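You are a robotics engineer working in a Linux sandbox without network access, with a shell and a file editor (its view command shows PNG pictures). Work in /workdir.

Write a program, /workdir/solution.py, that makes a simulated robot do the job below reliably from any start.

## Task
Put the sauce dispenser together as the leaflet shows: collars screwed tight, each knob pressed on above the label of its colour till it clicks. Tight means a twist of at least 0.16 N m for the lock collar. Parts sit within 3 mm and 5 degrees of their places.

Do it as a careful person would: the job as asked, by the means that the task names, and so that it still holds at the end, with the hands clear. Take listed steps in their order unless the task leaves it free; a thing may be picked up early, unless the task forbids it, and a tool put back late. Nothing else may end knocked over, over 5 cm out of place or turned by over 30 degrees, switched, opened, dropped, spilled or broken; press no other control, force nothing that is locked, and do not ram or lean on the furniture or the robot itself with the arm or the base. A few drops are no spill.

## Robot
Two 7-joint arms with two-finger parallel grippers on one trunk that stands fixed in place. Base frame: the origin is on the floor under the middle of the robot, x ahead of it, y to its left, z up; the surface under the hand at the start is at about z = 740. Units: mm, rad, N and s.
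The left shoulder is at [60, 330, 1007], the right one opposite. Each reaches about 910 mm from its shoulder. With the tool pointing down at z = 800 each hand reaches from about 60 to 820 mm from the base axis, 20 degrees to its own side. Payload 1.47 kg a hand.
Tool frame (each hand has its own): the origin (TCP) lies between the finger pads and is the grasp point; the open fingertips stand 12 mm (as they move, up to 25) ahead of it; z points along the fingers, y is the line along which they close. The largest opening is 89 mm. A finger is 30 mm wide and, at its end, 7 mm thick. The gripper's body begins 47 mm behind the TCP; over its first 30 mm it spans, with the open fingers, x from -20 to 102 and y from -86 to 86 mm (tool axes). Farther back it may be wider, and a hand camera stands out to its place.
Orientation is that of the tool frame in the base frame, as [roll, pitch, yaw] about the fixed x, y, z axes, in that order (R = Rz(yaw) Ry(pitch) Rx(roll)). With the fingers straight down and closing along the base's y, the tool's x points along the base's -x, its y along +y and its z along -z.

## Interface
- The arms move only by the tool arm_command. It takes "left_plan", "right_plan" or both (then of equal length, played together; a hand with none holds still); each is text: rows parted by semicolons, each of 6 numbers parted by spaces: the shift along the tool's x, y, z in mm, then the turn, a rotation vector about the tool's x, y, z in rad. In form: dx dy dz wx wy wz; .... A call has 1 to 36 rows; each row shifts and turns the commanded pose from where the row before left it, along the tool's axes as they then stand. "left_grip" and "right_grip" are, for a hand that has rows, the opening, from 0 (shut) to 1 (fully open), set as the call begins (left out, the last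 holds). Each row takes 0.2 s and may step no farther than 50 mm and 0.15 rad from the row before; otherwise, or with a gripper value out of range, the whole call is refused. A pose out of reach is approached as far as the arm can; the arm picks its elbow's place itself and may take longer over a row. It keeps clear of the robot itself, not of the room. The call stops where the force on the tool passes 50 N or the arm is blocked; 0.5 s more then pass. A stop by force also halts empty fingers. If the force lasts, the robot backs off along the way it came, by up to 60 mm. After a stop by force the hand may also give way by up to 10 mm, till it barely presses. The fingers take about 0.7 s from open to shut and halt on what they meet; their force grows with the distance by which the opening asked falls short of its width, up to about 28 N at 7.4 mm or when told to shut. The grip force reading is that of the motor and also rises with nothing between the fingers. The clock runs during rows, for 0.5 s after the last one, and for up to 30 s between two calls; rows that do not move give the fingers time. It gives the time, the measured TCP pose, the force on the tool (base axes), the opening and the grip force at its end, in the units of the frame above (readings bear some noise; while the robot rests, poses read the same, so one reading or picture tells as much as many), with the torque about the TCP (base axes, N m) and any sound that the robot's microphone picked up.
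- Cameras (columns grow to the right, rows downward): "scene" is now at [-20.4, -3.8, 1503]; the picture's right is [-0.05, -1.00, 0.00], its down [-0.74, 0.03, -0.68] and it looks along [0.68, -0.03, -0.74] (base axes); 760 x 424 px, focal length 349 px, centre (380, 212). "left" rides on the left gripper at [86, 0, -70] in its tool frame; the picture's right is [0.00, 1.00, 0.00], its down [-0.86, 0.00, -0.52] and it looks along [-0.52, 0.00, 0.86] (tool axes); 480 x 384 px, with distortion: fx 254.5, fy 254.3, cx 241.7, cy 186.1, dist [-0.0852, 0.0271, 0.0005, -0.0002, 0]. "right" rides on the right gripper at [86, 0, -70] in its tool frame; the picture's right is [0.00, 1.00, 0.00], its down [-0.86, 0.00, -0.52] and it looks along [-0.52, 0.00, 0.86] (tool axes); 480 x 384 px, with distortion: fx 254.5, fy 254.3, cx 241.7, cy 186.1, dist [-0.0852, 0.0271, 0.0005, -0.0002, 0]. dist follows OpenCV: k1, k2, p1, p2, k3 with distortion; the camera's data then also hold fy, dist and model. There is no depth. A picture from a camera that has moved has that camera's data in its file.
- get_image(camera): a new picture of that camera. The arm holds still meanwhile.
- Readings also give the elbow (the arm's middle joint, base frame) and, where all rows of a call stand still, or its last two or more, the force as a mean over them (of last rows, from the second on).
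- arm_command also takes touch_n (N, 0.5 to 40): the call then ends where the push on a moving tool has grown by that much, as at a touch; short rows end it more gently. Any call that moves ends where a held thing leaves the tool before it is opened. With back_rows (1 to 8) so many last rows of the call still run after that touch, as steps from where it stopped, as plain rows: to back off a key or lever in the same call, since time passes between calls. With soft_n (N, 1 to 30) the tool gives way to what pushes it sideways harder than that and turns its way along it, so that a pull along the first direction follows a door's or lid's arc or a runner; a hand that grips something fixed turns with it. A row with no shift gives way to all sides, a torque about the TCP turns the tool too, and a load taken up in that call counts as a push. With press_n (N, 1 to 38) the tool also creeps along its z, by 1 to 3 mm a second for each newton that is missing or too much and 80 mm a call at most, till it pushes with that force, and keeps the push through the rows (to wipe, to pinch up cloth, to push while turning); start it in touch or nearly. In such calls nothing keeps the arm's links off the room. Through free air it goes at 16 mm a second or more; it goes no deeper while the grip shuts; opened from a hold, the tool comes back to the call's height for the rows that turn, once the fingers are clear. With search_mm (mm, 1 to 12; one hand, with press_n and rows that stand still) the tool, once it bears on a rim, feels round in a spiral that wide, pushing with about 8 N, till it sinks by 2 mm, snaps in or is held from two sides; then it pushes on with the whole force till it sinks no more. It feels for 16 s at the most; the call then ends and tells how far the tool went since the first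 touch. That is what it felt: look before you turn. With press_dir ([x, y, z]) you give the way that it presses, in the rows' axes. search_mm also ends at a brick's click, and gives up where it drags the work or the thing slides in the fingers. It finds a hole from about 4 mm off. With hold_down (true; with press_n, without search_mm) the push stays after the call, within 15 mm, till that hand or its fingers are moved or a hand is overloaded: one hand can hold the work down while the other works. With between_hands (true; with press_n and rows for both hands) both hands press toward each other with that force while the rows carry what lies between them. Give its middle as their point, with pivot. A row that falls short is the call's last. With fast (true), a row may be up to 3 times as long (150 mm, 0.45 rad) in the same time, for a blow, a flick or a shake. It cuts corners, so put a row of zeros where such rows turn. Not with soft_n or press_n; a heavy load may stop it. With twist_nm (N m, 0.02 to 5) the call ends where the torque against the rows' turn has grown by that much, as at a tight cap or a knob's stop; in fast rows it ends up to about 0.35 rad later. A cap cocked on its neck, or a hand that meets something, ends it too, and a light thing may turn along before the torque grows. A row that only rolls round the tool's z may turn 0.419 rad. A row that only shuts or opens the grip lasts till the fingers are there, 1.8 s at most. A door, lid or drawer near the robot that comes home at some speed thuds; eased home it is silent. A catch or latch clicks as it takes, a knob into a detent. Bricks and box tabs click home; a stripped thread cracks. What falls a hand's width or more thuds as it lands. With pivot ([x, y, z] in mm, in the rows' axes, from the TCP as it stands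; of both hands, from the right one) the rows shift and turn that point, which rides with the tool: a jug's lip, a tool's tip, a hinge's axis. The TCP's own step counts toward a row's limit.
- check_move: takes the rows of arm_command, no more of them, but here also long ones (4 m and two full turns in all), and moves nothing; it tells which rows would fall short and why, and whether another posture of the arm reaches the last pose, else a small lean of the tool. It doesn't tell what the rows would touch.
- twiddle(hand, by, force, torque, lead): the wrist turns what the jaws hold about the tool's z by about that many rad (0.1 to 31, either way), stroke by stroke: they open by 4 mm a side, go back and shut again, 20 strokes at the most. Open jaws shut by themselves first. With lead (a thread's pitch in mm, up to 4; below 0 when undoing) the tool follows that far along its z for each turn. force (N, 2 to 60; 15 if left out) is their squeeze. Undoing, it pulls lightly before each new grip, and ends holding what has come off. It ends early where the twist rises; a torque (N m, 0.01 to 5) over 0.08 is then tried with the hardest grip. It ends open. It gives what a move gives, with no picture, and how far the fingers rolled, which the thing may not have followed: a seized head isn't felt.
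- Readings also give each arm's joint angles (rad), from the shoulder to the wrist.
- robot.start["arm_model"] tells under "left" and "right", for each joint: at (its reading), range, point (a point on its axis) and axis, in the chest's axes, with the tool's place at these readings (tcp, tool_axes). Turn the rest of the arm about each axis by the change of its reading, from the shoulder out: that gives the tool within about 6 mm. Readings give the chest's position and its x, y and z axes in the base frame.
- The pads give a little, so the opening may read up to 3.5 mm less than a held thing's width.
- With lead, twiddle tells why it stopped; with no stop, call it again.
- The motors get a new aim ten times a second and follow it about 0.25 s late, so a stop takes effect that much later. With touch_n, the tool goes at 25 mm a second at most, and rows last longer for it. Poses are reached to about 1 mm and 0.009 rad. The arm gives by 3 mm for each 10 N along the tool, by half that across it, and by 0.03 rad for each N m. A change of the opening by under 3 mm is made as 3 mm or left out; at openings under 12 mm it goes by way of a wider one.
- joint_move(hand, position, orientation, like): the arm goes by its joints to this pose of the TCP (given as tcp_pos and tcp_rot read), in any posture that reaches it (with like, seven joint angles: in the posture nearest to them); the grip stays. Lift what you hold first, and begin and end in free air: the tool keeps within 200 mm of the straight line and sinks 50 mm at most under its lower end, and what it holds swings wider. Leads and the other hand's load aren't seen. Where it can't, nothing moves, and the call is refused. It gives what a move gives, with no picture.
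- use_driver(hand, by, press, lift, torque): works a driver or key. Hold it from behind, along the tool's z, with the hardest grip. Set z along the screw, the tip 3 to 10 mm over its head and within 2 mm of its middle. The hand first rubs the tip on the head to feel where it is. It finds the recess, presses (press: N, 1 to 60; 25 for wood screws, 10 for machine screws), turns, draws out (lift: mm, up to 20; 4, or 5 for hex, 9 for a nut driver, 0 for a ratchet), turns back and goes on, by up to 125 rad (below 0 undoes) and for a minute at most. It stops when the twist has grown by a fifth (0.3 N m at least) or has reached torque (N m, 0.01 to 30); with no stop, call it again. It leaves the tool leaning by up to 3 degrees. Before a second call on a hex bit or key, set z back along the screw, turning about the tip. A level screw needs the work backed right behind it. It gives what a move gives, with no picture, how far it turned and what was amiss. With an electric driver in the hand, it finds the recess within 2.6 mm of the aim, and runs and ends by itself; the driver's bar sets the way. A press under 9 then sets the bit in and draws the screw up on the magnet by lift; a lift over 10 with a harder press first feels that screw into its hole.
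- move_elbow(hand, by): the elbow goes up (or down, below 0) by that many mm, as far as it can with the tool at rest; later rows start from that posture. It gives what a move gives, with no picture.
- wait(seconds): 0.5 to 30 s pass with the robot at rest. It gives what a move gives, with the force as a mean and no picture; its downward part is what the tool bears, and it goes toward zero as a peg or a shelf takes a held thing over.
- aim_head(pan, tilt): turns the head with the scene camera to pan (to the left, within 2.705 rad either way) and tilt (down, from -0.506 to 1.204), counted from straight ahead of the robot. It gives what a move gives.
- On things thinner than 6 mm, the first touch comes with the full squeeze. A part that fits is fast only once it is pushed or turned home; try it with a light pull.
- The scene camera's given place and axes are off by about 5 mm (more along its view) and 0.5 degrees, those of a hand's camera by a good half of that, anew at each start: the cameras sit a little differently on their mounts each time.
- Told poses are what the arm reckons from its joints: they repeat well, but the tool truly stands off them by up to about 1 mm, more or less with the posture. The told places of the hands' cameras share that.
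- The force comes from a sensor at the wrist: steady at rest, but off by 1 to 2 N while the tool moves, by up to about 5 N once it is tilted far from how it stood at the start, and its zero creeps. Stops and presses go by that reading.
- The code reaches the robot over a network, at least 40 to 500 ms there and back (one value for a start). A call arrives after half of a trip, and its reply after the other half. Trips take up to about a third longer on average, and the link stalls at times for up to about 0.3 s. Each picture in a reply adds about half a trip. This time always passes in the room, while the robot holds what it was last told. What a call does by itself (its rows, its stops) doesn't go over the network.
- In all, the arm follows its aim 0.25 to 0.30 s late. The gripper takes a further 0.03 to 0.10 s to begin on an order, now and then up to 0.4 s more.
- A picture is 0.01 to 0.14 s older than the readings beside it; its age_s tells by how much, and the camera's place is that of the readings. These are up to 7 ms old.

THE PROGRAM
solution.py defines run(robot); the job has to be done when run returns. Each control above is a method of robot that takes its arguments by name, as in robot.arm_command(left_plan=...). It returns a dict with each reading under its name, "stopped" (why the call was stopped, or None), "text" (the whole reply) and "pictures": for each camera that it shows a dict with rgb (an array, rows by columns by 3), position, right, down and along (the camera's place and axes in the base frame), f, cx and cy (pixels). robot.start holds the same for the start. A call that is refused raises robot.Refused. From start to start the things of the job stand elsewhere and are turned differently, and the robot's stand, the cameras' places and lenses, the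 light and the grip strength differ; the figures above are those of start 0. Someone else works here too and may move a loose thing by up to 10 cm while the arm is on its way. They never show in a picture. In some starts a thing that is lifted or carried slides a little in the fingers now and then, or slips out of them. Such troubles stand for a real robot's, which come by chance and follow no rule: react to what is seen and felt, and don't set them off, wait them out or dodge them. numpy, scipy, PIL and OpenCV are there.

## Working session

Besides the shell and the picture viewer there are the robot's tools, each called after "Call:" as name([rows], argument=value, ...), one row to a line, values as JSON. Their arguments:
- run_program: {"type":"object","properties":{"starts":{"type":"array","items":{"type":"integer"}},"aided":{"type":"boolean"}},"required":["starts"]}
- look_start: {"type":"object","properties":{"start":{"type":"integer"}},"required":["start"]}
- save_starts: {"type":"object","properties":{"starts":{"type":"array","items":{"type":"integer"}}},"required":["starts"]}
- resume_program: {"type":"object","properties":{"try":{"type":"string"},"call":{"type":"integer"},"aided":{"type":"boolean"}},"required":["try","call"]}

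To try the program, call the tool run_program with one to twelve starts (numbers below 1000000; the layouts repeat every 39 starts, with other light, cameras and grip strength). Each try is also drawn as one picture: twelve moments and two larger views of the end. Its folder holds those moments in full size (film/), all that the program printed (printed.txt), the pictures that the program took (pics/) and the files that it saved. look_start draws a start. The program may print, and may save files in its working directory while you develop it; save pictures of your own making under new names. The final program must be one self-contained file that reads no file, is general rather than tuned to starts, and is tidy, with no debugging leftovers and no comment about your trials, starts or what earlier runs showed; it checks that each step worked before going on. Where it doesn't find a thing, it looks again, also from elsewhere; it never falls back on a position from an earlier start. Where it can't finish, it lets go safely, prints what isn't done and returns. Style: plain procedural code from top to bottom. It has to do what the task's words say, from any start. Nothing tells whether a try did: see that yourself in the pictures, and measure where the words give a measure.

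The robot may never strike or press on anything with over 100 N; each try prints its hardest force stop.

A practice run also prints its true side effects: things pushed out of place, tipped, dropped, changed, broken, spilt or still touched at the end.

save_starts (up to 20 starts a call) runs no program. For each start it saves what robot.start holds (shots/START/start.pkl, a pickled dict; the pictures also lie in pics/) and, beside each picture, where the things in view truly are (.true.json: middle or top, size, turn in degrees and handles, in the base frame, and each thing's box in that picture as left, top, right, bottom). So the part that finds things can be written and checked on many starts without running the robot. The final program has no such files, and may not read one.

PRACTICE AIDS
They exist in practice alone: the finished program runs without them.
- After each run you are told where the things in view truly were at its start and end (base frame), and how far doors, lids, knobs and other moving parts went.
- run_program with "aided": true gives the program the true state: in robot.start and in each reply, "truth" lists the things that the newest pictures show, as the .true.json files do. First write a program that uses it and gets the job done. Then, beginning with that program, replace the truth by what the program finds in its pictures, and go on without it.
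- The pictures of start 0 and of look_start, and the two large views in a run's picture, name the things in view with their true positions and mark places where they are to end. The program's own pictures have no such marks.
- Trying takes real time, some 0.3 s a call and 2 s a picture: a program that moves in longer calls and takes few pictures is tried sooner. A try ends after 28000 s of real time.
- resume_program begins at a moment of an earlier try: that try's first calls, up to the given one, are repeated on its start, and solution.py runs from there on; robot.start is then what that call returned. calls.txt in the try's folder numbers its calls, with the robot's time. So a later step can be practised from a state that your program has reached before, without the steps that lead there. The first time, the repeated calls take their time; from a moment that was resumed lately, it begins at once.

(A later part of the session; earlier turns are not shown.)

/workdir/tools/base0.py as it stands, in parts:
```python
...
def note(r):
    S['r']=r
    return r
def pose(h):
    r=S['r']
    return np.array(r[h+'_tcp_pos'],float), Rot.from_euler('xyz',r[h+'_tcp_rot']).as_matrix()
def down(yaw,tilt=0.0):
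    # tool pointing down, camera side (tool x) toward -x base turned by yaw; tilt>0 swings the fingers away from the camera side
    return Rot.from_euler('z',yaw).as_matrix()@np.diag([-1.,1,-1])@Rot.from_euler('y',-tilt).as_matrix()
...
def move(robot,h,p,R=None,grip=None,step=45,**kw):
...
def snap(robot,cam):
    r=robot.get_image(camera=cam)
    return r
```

View /tmp/m.png

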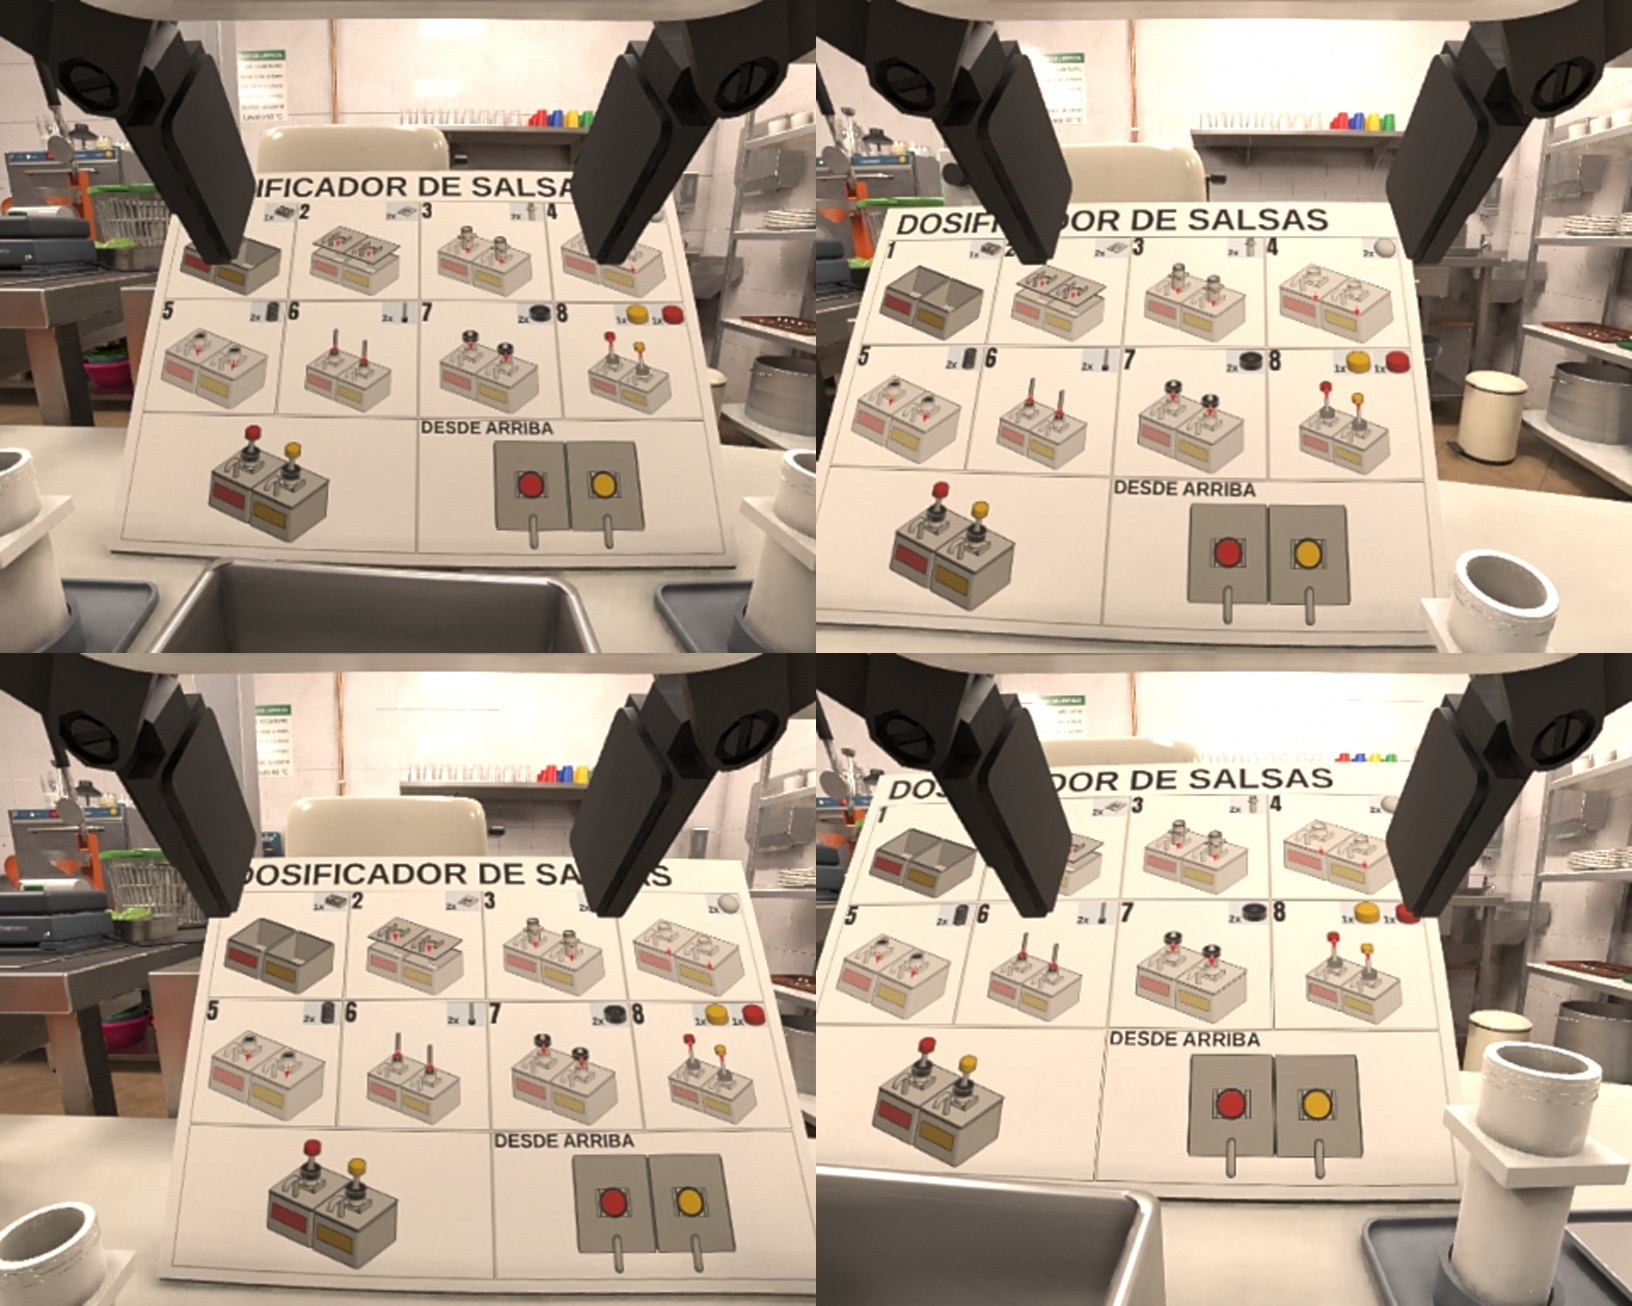

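View /tmp/m2.png

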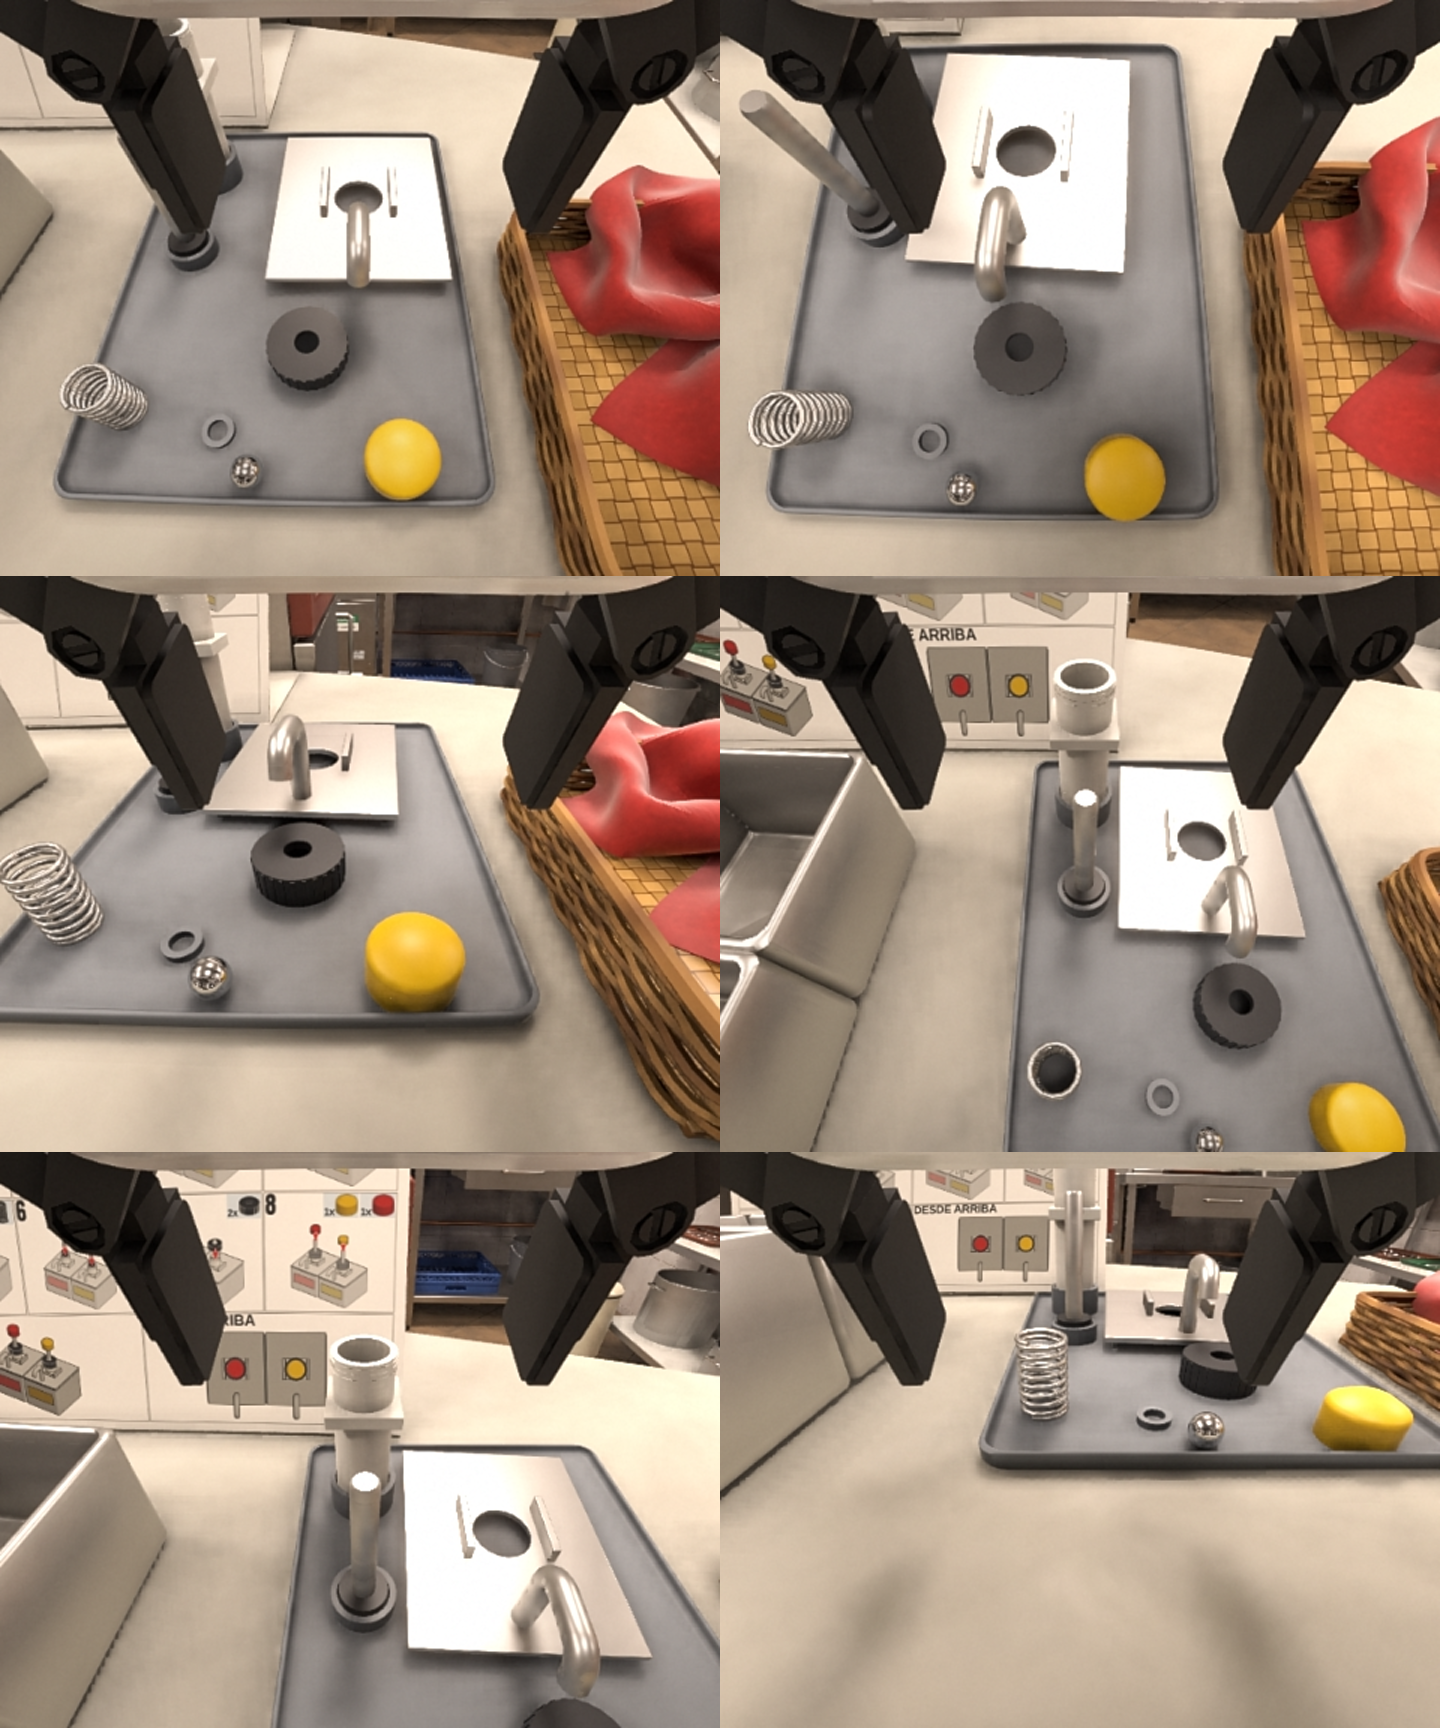

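```bash
cd /workdir; cat > tools/cam.py <<'E'
import json,cv2,numpy as np
def load(f):
    d=json.load(open(f.replace('.png','.json')))
    d['rgb']=cv2.imread(f)[:,:,::-1].copy()
    return d
def proj(d,P):
    R=np.array([d['right'],d['down'],d['along']])
    q=(np.asarray(P,float)-d['position'])@R.T
    x,y=q[...,0]/q[...,2],q[...,1]/q[...,2]
    if 'dist' in d:
        k1,k2,p1,p2,k3=d['dist'];r2=x*x+y*y;k=1+k1*r2+k2*r2*r2+k3*r2**3
        x,y=x*k+2*p1*x*y+p2*(r2+2*x*x),y*k+p1*(r2+2*y*y)+2*p2*x*y
    return np.stack([d['f']*x+d['cx'],d.get('fy',d['f'])*y+d['cy']],-1)
def ortho(d,c,u,v,hu,hv,res=0.2,grid=10):
    a=np.arange(-hu,hu,res);b=np.arange(hv,-hv,-res)
    P=np.array(c,float)+a[None,:,None]*np.array(u,float)+b[:,None,None]*np.array(v,float)
    uv=proj(d,P).astype(np.float32)
    im=cv2.remap(d['rgb'],uv[...,0],uv[...,1],cv2.INTER_CUBIC)[:,:,::-1].copy()
    if grid:
        for g in np.arange(-(hu//grid)*grid,hu,grid):
            for k in np.arange(-(hv//grid)*grid,hv,grid):
                cv2.circle(im,(int(round((g+hu)/res)),int(round((hv-k)/res))),2 if (g==0 or k==0) else 1,(0,0,255),-1)
    return im
E
python3 - <<'E'
import json,numpy as np
for s in range(39):
    th={}
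    for c in ('scene','left','right'):
        for t in json.load(open(f'/workdir/shots/{s}/pics/000_{c}.true.json'))['things']:
            th[t['name']]=t
    t=th['sauce dispenser'];c=np.array(t['centre'][:2]);a=np.radians(t['yaw']);u=np.array([np.cos(a),np.sin(a)])
    w=[c-60*u,c+60*u];L=np.array([60,330]);R=np.array([60,-330])
    d=[[np.linalg.norm(p-q) for q in (L,R)] for p in w]
    print(s,c,t['yaw'],'red L/R %.0f %.0f yellow L/R %.0f %.0f'%(*d[0],*d[1]),' best-each',round(max(min(d[0]),min(d[1]))),' split',round(min(max(d[0][0],d[1][1]),max(d[0][1],d[1][0]))))
E
```

```text
0 [669. -13.] 175.0 red L/R 754 738 yellow L/R 645 637  best-each 738  split 738
1 [532. -30.] -142.0 red L/R 612 619 yellow L/R 581 500  best-each 612  split 612
2 [554. -80.] -94.0 red L/R 609 587 yellow L/R 679 525  best-each 587  split 609
3 [685. -82.] 166.0 red L/R 805 722 yellow L/R 692 625  best-each 722  split 722
4 [612.  16.] -93.0 red L/R 611 688 yellow L/R 664 619  best-each 619  split 619
5 [671. -81.] -13.0 red L/R 681 612 yellow L/R 793 710  best-each 710  split 710
6 [672.   9.] -10.0 red L/R 634 654 yellow L/R 748 747  best-each 747  split 747
7 [562. -29.] 145.0 red L/R 677 612 yellow L/R 557 564  best-each 612  split 612
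8 [640.  67.] 11.0 red L/R 589 648 yellow L/R 687 758  best-each 687  split 687
9 [570.  21.] -93.0 red L/R 570 657 yellow L/R 627 584  best-each 584  split 584
10 [ 605. -147.] 1.0 red L/R 681 518 yellow L/R 770 632  best-each 632  split 681
11 [635. -30.] -90.0 red L/R 649 678 yellow L/R 712 623  best-each 649  split 649
12 [620.  22.] -17.0 red L/R 581 624 yellow L/R 698 702  best-each 698  split 698
13 [568. -86.] -31.0 red L/R 597 533 yellow L/R 716 599  best-each 599  split 599
14 [583. -49.] 164.0 red L/R 703 638 yellow L/R 590 552  best-each 638  split 638
15 [582. -64.] 12.0 red L/R 616 528 yellow L/R 695 644  best-each 644  split 644
16 [ 544. -135.] 170.0 red L/R 722 574 yellow L/R 622 472  best-each 574  split 622
17 [629. -53.] 165.0 red L/R 743 679 yellow L/R 629 589  best-each 679  split 679
18 [ 697. -127.] -94.0 red L/R 754 693 yellow L/R 817 649  best-each 693  split 754
19 [614. -29.] 99.0 red L/R 702 613 yellow L/R 622 653  best-each 622  split 622
20 [679. -81.] -91.0 red L/R 713 693 yellow L/R 777 646  best-each 693  split 713
21 [ 606. -134.] 166.0 red L/R 771 631 yellow L/R 663 531  best-each 631  split 663
22 [687.  24.] 179.0 red L/R 752 772 yellow L/R 644 669  best-each 752  split 752
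23 [536.  80.] -170.0 red L/R 586 680 yellow L/R 492 577  best-each 586  split 586
24 [622.  71.] -91.0 red L/R 597 728 yellow L/R 645 656  best-each 645  split 656
25 [613.  74.] -22.0 red L/R 549 655 yellow L/R 669 718  best-each 669  split 669
26 [ 617. -117.] 5.0 red L/R 672 539 yellow L/R 759 654  best-each 654  split 672
27 [629.  21.] -86.0 red L/R 617 698 yellow L/R 682 643  best-each 643  split 643
28 [ 654. -101.] 17.0 red L/R 699 577 yellow L/R 772 696  best-each 696  split 699
29 [ 597. -134.] -16.0 red L/R 656 524 yellow L/R 765 621  best-each 621  split 656
30 [683. -43.] -178.0 red L/R 777 742 yellow L/R 677 631  best-each 742  split 742
31 [608. -37.] 169.0 red L/R 715 669 yellow L/R 605 576  best-each 669  split 669
32 [ 682. -128.] -18.0 red L/R 716 606 yellow L/R 830 703  best-each 703  split 716
33 [690.  18.] -172.0 red L/R 753 776 yellow L/R 654 664  best-each 753  split 753
34 [ 580. -112.] 10.0 red L/R 646 505 yellow L/R 722 623  best-each 623  split 646
35 [673.  98.] 180.0 red L/R 712 798 yellow L/R 600 699  best-each 712  split 712
36 [580.   1.] -171.0 red L/R 662 672 yellow L/R 572 562  best-each 662  split 662
37 [706. -57.] 12.0 red L/R 710 643 yellow L/R 798 760  best-each 760  split 760
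38 [572. -48.] 1.0 red L/R 590 532 yellow L/R 685 638  best-each 638  split 638
```

```bash
cd /workdir; python3 - <<'E'
import sys;sys.path.insert(0,'tools')
from cam import *
P='runs/004_start0/pics/%03d_right.png'
a=np.radians(-4);u=[np.sin(a),-np.cos(a),0];v=[np.cos(a),np.sin(a),0]
ims=[ortho(load(P%n),[758,-297,753],u,v,75,100,0.3) for n in (24,31,33)]
cv2.imwrite('/tmp/m.png',np.hstack(ims))
E
```

```text
(no output)
```

View /tmp/m.png

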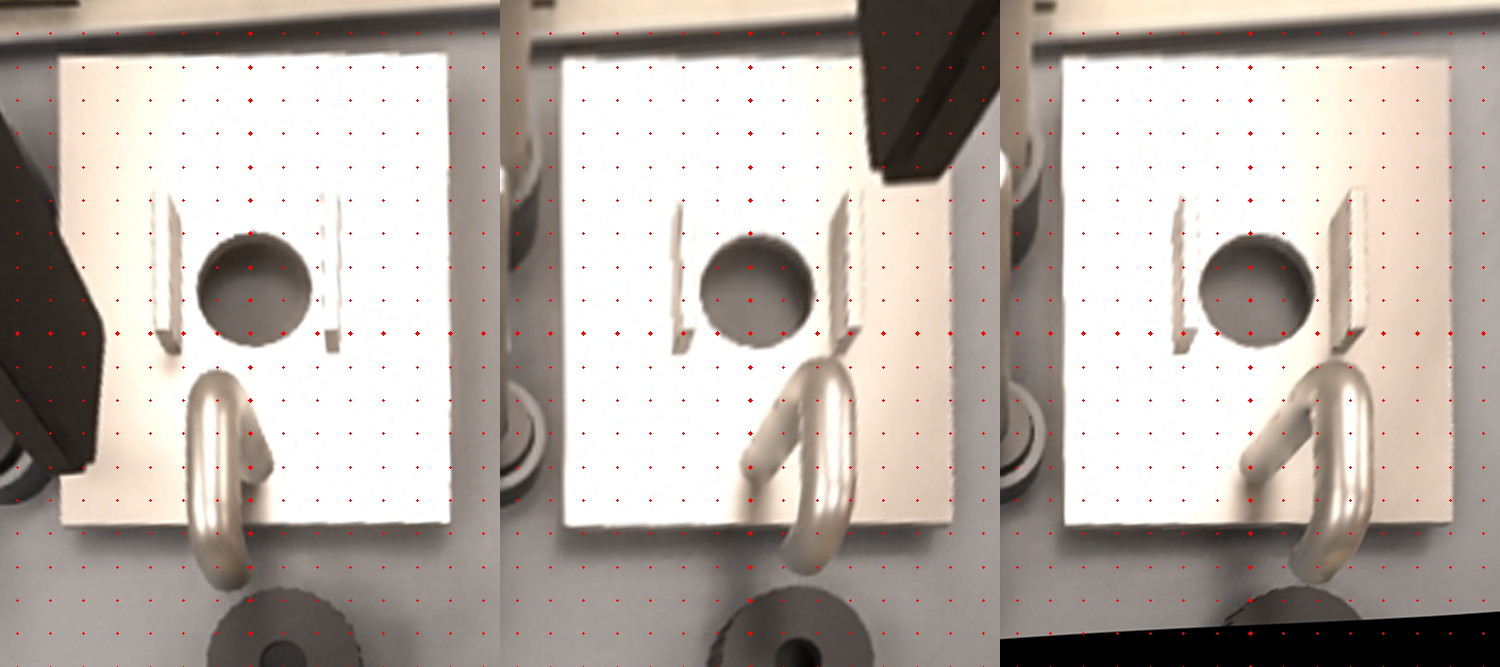

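```bash
cd /workdir; cat >> tools/base0.py <<'E'
CAM=np.array([86.,0,-70]);AX=np.array([-0.517,0,0.856])
def view(target,yaw,tilt,dist):
    R=down(yaw,tilt);return np.array(target,float)-dist*R@AX-R@CAM,R
def jmove(robot,h,p,R,**kw):
    return note(robot.joint_move(hand=h,position=[float(v) for v in p],orientation=[float(v) for v in Rot.from_matrix(R).as_euler('xyz')],**kw))
def show(r,h):
    print(h,r[h+'_tcp_pos'],r[h+'_tcp_rot'],r[h+'_joint angles'],r[h+'_wrist_force'],r[h+'_width'],r['stopped'],r['t'])
E
cat tools/base0.py > solution.py; cat >> solution.py <<'E'
import time
def run(robot):
    note(robot.start)
    t0=time.time()
    r=move(robot,'right',[450,-100,1000],down(0,0));show(r,'right')
    # left camera looks along -y at the right hand
    p,R=view([450,-100,1040],-np.pi/2,1.028,300)
    try:
        r=jmove(robot,'left',p,R);print(r['text'])
    except robot.Refused as e: print(e)
    snap(robot,'left')
    r=move(robot,'right',[450,-100,1000],down(0,0),grip=0.0);r=note(robot.wait(seconds=1));snap(robot,'left');snap(robot,'right')
    r=move(robot,'right',[450,-100,1000],down(-np.pi/2,0));show(r,'right');snap(robot,'left')
    for g in (0.3,0.6,1.0):
        r=move(robot,'right',[450,-100,1000],down(-np.pi/2,0),grip=g);r=note(robot.wait(seconds=1));show(r,'right');snap(robot,'left');snap(robot,'right')
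    print(time.time()-t0)
    r=jmove(robot,'left',[400,500,1080],down(1.5,0));show(r,'left')
    snap(robot,'scene')
    for tg,y,t,d in (([640,-378,770],-np.pi/2,0.3,260),([640,-378,770],-2.4,0,260),([640,-378,770],-np.pi,-0.54,260),([640,-265,800],-np.pi,-0.54,280),([680,-265,800],-4.4,0.3,270),([600,-378,770],-4.6,0.3,260),
                      ([554,-80,828],-4.0,-0.3,300),([554,-80,828],-np.pi,-0.54,300),([554,-80,828],-2,0,300),([554,-80,828],-1,0,300),([554,-80,828],0,0.3,300),([554,-140,828],0,0,200)):
        p,R=view(tg,y,t,d)
        c,Rc=pose('right');move(robot,'right',[c[0],c[1],max(c[2],950)]);move(robot,'right',[p[0],p[1],max(p[2],950)],R)
        r=move(robot,'right',p,R);show(r,'right');print(p)
        snap(robot,'right')
    print(time.time()-t0)
    print(robot.check_move(right_plan='-300 0 0 0 0 0; 0 0 0 0 0 3'))
E
```

```text
(no output)
```

Call:
run_program(starts=[2], aided=false)

```text
start 2: the program ran to its end; ended at 74 s after 72 calls; force stops 0; side effects: none; picture: runs/005_start2/film.png
truly, at the start (base frame, mm): sauce dispenser middle [554.0, -80.0, 784.0], turned -94.0 degrees; spout lid middle [661.0, 218.0, 777.0], turned -90.0 degrees; pump barrel middle [710.0, 105.0, 799.0], turned -90.0 degrees; valve ball middle [412.0, 222.0, 748.0], turned -103.0 degrees; pump spring middle [510.0, 113.0, 764.0], turned -116.0 degrees; pump plunger middle [600.0, 125.0, 791.0], turned -88.0 degrees; spout lid middle [661.0, -378.0, 777.0], turned -90.0 degrees; pump barrel middle [710.0, -265.0, 799.0], turned -90.0 degrees; valve ball middle [508.0, -420.0, 752.0], turned -47.0 degrees; pump spring middle [546.0, -253.0, 764.0], turned 100.0 degrees; pump plunger middle [635.0, -265.0, 791.0], turned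 -90.0 degrees; lock collar middle [519.0, 182.0, 752.0], turned 173.0 degrees; red pump knob middle [516.0, 326.0, 751.0], turned -127.0 degrees; lock collar middle [508.0, -309.0, 752.0], turned 42.0 degrees; yellow pump knob middle [436.0, -361.0, 751.0], turned 76.0 degrees; second pump tray middle [620.0, -335.0, 753.0], turned -90.0 degrees
truly, at the end (base frame, mm): sauce dispenser middle [554.0, -80.0, 784.0], turned -94.0 degrees; spout lid middle [661.0, 218.0, 777.0], turned -90.0 degrees; pump barrel middle [710.0, 105.0, 799.0], turned -90.0 degrees; pump spring middle [510.0, 113.0, 764.0], turned -116.0 degrees; pump plunger middle [600.0, 125.0, 791.0], turned -88.0 degrees; spout lid middle [661.0, -378.0, 777.0], turned -90.0 degrees; pump barrel middle [710.0, -265.0, 799.0], turned -90.0 degrees; valve ball middle [508.0, -420.0, 752.0], turned -47.0 degrees; pump spring middle [546.0, -253.0, 764.0], turned 100.0 degrees; pump plunger middle [635.0, -265.0, 791.0], turned -90.0 degrees; lock collar middle [519.0, 182.0, 752.0], turned 173.0 degrees; red pump knob middle [516.0, 326.0, 751.0], turned -127.0 degrees; lock collar middle [508.0, -309.0, 752.0], turned 42.0 degrees; yellow pump knob middle [436.0, -361.0, 751.0], turned 76.0 degrees; second pump tray middle [620.0, -335.0, 753.0], turned -90.0 degrees; leaflet middle [881.0, -110.0, 873.0], turned -89.0 degrees
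.6
right [639.7, -287.6, 901.3] [3.142, 0.302, 1.566] [0.869, 0.653, -0.89, 1.616, 0.213, 1.115, -1.578] [1.0, 0.4, -0.9] 88.9 None 29.6
[ 640.         -286.65804447  901.43704637]
right [675.8, -344.2, 922.6] [3.138, 0.002, 0.745] [0.607, 0.726, -0.913, 1.415, 0.578, 1.278, -1.093] [-0.2, 0.3, 0.4] 88.9 None 34.0
[ 675.70460371 -345.2940728   922.56      ]
right [602.9, -377.1, 925.4] [3.136, -0.539, 0.005] [1.262, 0.208, -1.325, 2.311, 0.724, 0.302, -0.649] [0.3, -0.5, -0.5] 88.9 None 38.0
[ 603.09366747 -378.          925.74650114]
right [603.6, -264.2, 976.2] [-3.138, -0.537, -0.002] [1.77, 0.4, -1.674, 2.241, 0.689, 0.48, -0.349] [0.6, -0.5, -0.1] 88.9 None 40.9
[ 603.16036705 -265.          975.74663992]
right [710.5, -361.1, 937.5] [3.136, 0.298, -1.262] [0.211, 1.012, -0.918, 0.819, 0.963, 1.756, 0.874] [-1.3, -0.7, 1.0] 88.9 None 45.5
[ 710.36777545 -359.02846528  938.08688725]
right [610.3, -468.3, 901.5] [3.138, 0.299, -1.465] [0.421, 0.803, -1.121, 1.515, 0.923, 1.531, 0.649] [-1.1, -0.5, 1.4] 88.9 None 49.7
[ 610.24423113 -468.76567947  901.43704637]
right [560.6, -87.7, 1026.7] [-3.142, -0.307, -0.859] [1.646, 0.775, -1.531, 1.616, 0.525, 1.328, 0.967] [0.4, 0.3, -0.8] 88.9 None 55.5
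[ 561.06626456  -88.18147149 1026.87730245]
right [517.5, -79.1, 1024.5] [-3.138, -0.545, 0.0] [2.334, 0.586, -1.892, 2.213, 0.483, 0.667, 0.215] [0.0, -0.8, -0.2] 88.9 None 59.2
[ 517.22706664  -80.         1023.7467787 ]
right [582.2, -17.7, 1015.2] [3.141, 0.004, 1.138] [1.105, 0.632, -0.881, 1.236, 0.473, 1.484, -0.853] [-0.4, -0.2, 0.0] 88.9 None 63.3
[ 582.75574641  -17.16754781 1014.8       ]
right [516.9, -22.2, 1014.3] [3.136, 0.005, 2.142] [1.269, 0.337, -0.806, 1.588, 0.244, 1.318, -1.712] [-0.6, 0.3, -0.5] 88.9 None 67.2
[ 516.66511066  -21.85435495 1014.8       ]
right [433.0, -80.7, 986.4] [-3.138, 0.304, 3.138] [1.435, -0.326, -0.707, 2.302, -0.527, 0.927, -2.119] [0.2, -0.4, 0.0] 88.9 None 71.1
[432.783074   -80.         986.03640989]
right [536.3, -140.0, 929.5] [3.14, 0.0, -3.136] [1.281, 0.302, -0.988, 1.927, 0.29, 1.063, -2.976] [-0.2, 0.1, 0.0] 88.9 None 74.2
[ 536.6 -140.   929.2]
123.86617588996887
{'stopped': None, 'text': 'right hand would fall short: row 1, 2 (row 1: the arm is stretched; short by 100.0 mm and 0.0 rad; no clear posture reaches the last pose from here)', 'right hand would fall short': 'row 1, 2 (row 1: the arm is stretched; short by 100.0 mm and 0.0 rad; no clear posture reaches the last pose from here)', 'pictures': {}}
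```

```bash
cd /workdir; ls runs/*start2/pics/*.png | xargs -n1 basename | tr '\n' ' '; head -c 2500 runs/*start2/printed.txt
```

```text
000_left.png 000_right.png 000_scene.png 004_left.png 007_left.png 008_right.png 011_left.png 014_left.png 015_right.png 019_left.png 020_right.png 023_left.png 024_right.png 027_scene.png 031_right.png 036_right.png 041_right.png 045_right.png 050_right.png 055_right.png 060_right.png 064_right.png 069_right.png 073_right.png 078_right.png 083_right.png right [449.9, -99.7, 999.8] [-3.14, 0.0, 3.141] [1.581, -0.143, -0.997, 2.028, -0.129, 1.196, -2.505] [0.1, 0.4, 0.0] 88.9 None 1.3
t: 6.2
left_tcp_pos: [450.2, 95.6, 1077.8]
left_tcp_rot: [3.136, 1.03, 1.562]
left_wrist_force: [0.0, 3.0, 0.6]
left_torque: [-0.14, -0.01, 0.0]
left_width: 88.9
left_grasp_force: 0.0
left_joint angles: [0.01, -0.25, 0.091, 2.264, 1.124, 1.281, 1.218]
left_elbow: [38.0, 325.1, 1303.9]
right_tcp_pos: [450.0, -99.8, 999.8]
right_tcp_rot: [-3.141, 0.0, 3.141]
right_wrist_force: [0.2, 0.0, 0.0]
right_torque: [0.0, 0.03, 0.0]
right_width: 88.9
right_grasp_force: 0.1
right_joint angles: [1.58, -0.145, -0.995, 2.028, -0.129, 1.194, -2.503]
right_elbow: [104.0, -343.1, 1300.9]
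chest position: [0.1, -0.0, 1007.0]
chest axes: [[1.0, 0.0, 0.0], [0.0, 1.0, 0.0], [0.0, 0.0, 1.0]]
head pan, tilt: [0.01, 0.883]
right [450.0, -100.4, 1000.4] [3.141, 0.0, 1.574] [1.367, -0.112, -0.801, 2.03, -0.087, 1.192, -0.972] [0.3, 0.1, 0.1] 0.0 None 12.7
right [450.0, -99.4, 999.6] [3.142, 0.0, 1.565] [1.367, -0.108, -0.799, 2.03, -0.084, 1.189, -0.965] [0.4, 0.1, 0.2] 26.6 None 15.6
right [449.9, -100.2, 1000.5] [3.142, 0.0, 1.574] [1.367, -0.112, -0.799, 2.03, -0.086, 1.192, -0.974] [-0.1, -0.1, 0.0] 52.9 None 18.7
right [449.9, -100.3, 999.6] [3.142, 0.0, 1.574] [1.365, -0.112, -0.799, 2.032, -0.086, 1.189, -0.974] [0.1, 0.2, 0.0] 88.9 None 21.9
37.62879276275635
left [400.1, 500.2, 1079.6] [-3.14, -0.004, -1.639] [1.351, -1.227, -0.883, 1.95, -0.934, 2.014, -1.206] [-0.4, 0.1, -0.2] 88.9 None 25.6
right [639.7, -287.6, 901.3] [3.142, 0.302, 1.566] [0.869, 0.653, -0.89, 1.616, 0.213, 1.115, -1.578] [1.0, 0.4, -0.9] 88.9 None 29.6
[ 640.         -286.65804447  901.43704637]
right [675.8, -344.2, 922.6] [3.138, 0.002, 0.745] [0.607, 0.726, -0.913, 1.415, 0.578, 1.278, -1.093] [-0.2, 0.3, 0.4] 88.9 None 34.0
[ 675.70460371 -345.2940728   922.56      ]
right [602.9, -377.1, 925.4] [3.136, -0.539, 0.005] [1.262, 0.208, -1.325, 2.311, 0.724, 0.302, -0.649] [0.3, -0.5, -0.5] 88.9 None 38.0
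[ 603.09366747 -378.          925.74650114]
right [603.6, -264.2, 976.2] [-3.138, -0.537, -0.002] [1.77, 0.4, -1.674, 2.241, 0.689, 0.48, -0.349] [0.6, -0.5, -0.1] 88.9 None 40.9
[ 603.16036705 -265.          975.74663992]
right [710.5, -361.1, 937.5] [3.136, 0.298, -1.262] [0.211, 1.012, -0.918, 0.819, 0.963, 1.756, 0.874] [-1.3, -0.7, 1.0] 88.9 None 45.5
[ 710.36777545 -359.02846528  938.08688725]
right [610.3, -468.3, 901.5] [3.138, 0.299, -1.465] [0.421, 0.803, -1.121,
```

```bash
cd /workdir; python3 - <<'E'
import sys;sys.path.insert(0,'tools')
from cam import *
P='runs/005_start2/pics/%03d_left.png'
ims=[ortho(load(P%n),[450,-100,1100],[-1,0,0],[0,0,1],130,140,0.5) for n in (4,7,11,14,19,23)]
cv2.imwrite('/tmp/m.png',np.vstack([np.hstack(ims[:3]),np.hstack(ims[3:])]))
P='runs/005_start2/pics/%03d_right.png'
ims=[cv2.imread(P%n) for n in (31,36,41,45,50,55,60,64,69,73,78,83)]
cv2.imwrite('/tmp/m2.png',np.vstack([np.hstack(ims[i:i+3]) for i in (0,3,6,9)]))
E
```

```text
(no output)
```

View /tmp/m.png

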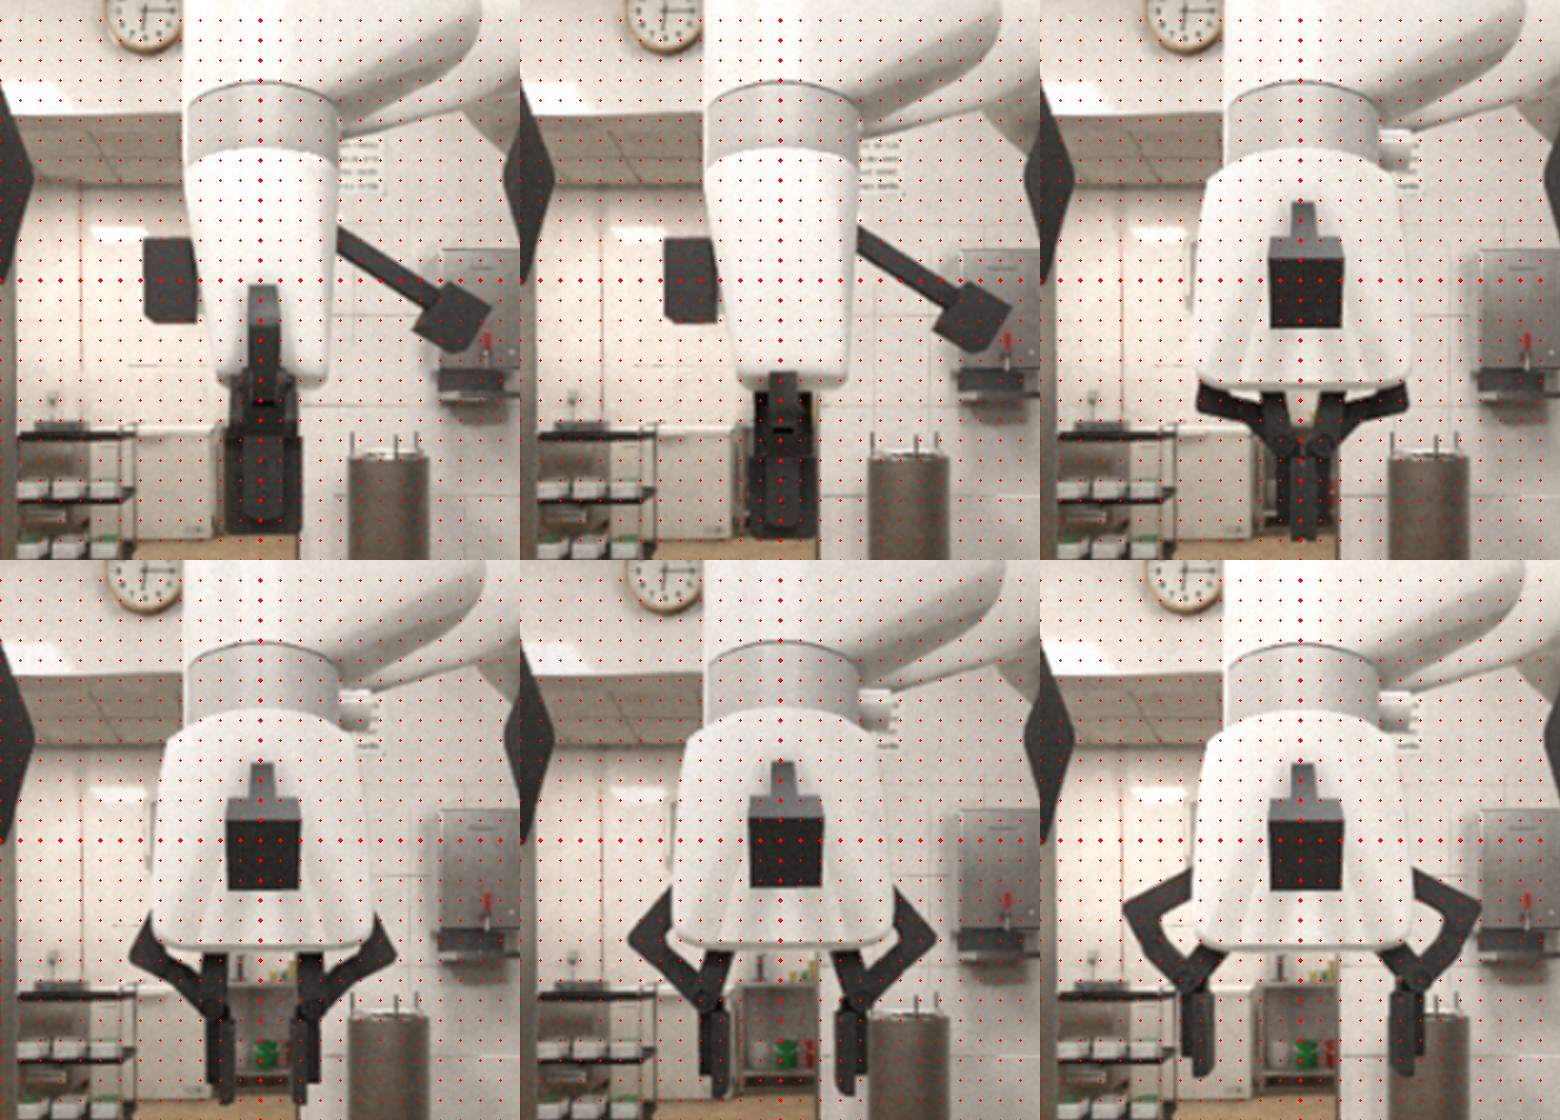

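View /tmp/m2.png

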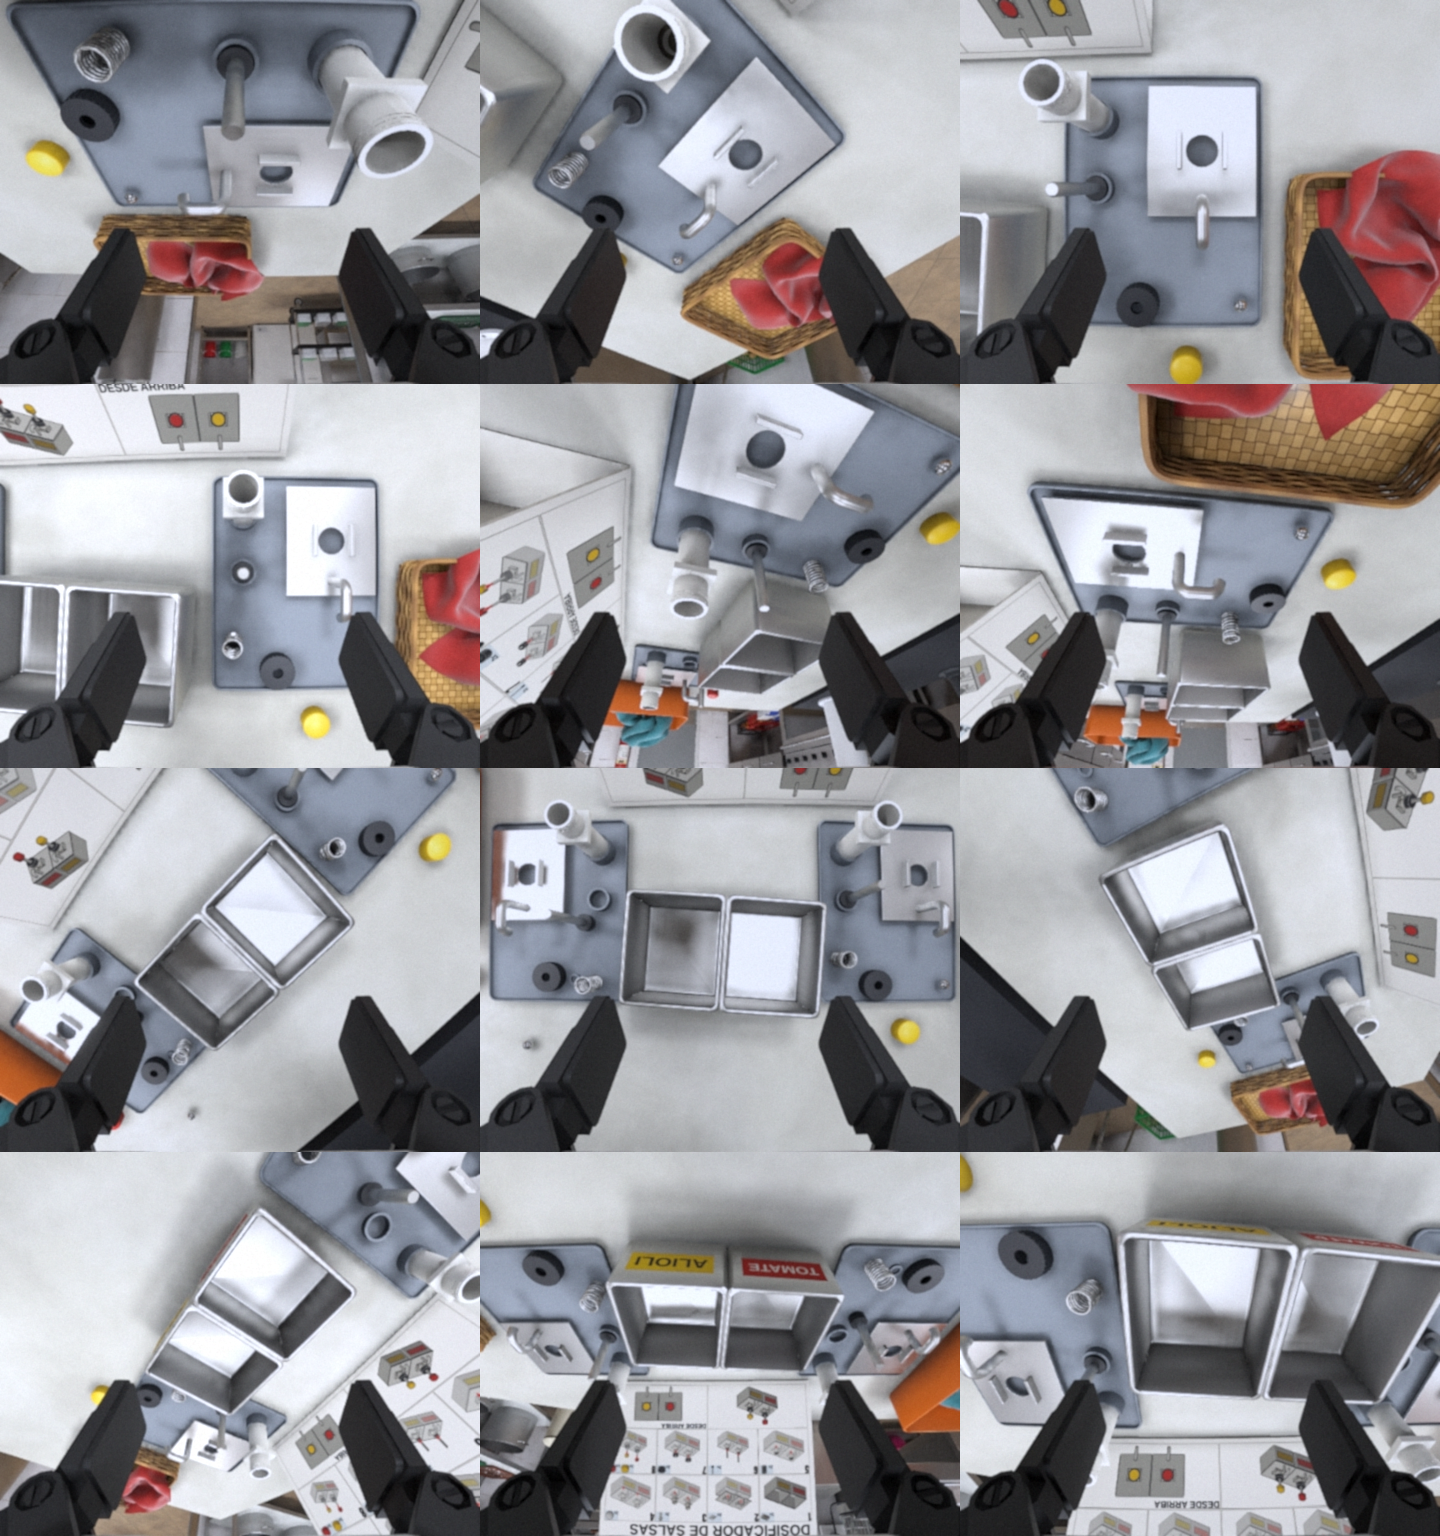

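```bash
cd /workdir; python3 - <<'E'
import sys;sys.path.insert(0,'tools')
from cam import *
P='runs/005_start2/pics/%03d_right.png'
a=[ortho(load(P%55),[625,-378,780],[1,0,0],[0,0,1],65,50,0.25),ortho(load(P%50),[625,-378,780],[1,0,0],[0,0,1],65,50,0.25),ortho(load(P%31),[625,-378,780],[1,0,0],[0,0,1],65,50,0.25)]
b=[ortho(load(P%50),[710,-265,800],[1,0,0],[0,0,1],40,70,0.25),ortho(load('runs/004_start0/pics/015_right.png'),[810,-215,800],[0.6,-0.8,0],[0,0,1],40,70,0.25),ortho(load('runs/004_start0/pics/036_right.png'),[735,-215,800],[0,-1,0],[0,0,1],40,70,0.25),
 ortho(load(P%36),[710,-265,854],[0,-1,0],[1,0,0],25,42,0.15)]
B=np.hstack([x[:560] for x in b]);A=np.hstack(a);B=np.pad(B,((0,0),(0,A.shape[1]-B.shape[1]),(0,0)))
cv2.imwrite('/tmp/m.png',np.vstack([A,B]))
t=np.radians(-94);u=[np.cos(t),np.sin(t),0];v=[-np.sin(t),np.cos(t),0]
cv2.imwrite('/tmp/m2.png',np.hstack([ortho(load(P%n),[554,-80,828],u,v,130,80,0.33) for n in (64,83)]))
E
```

```text
(no output)
```

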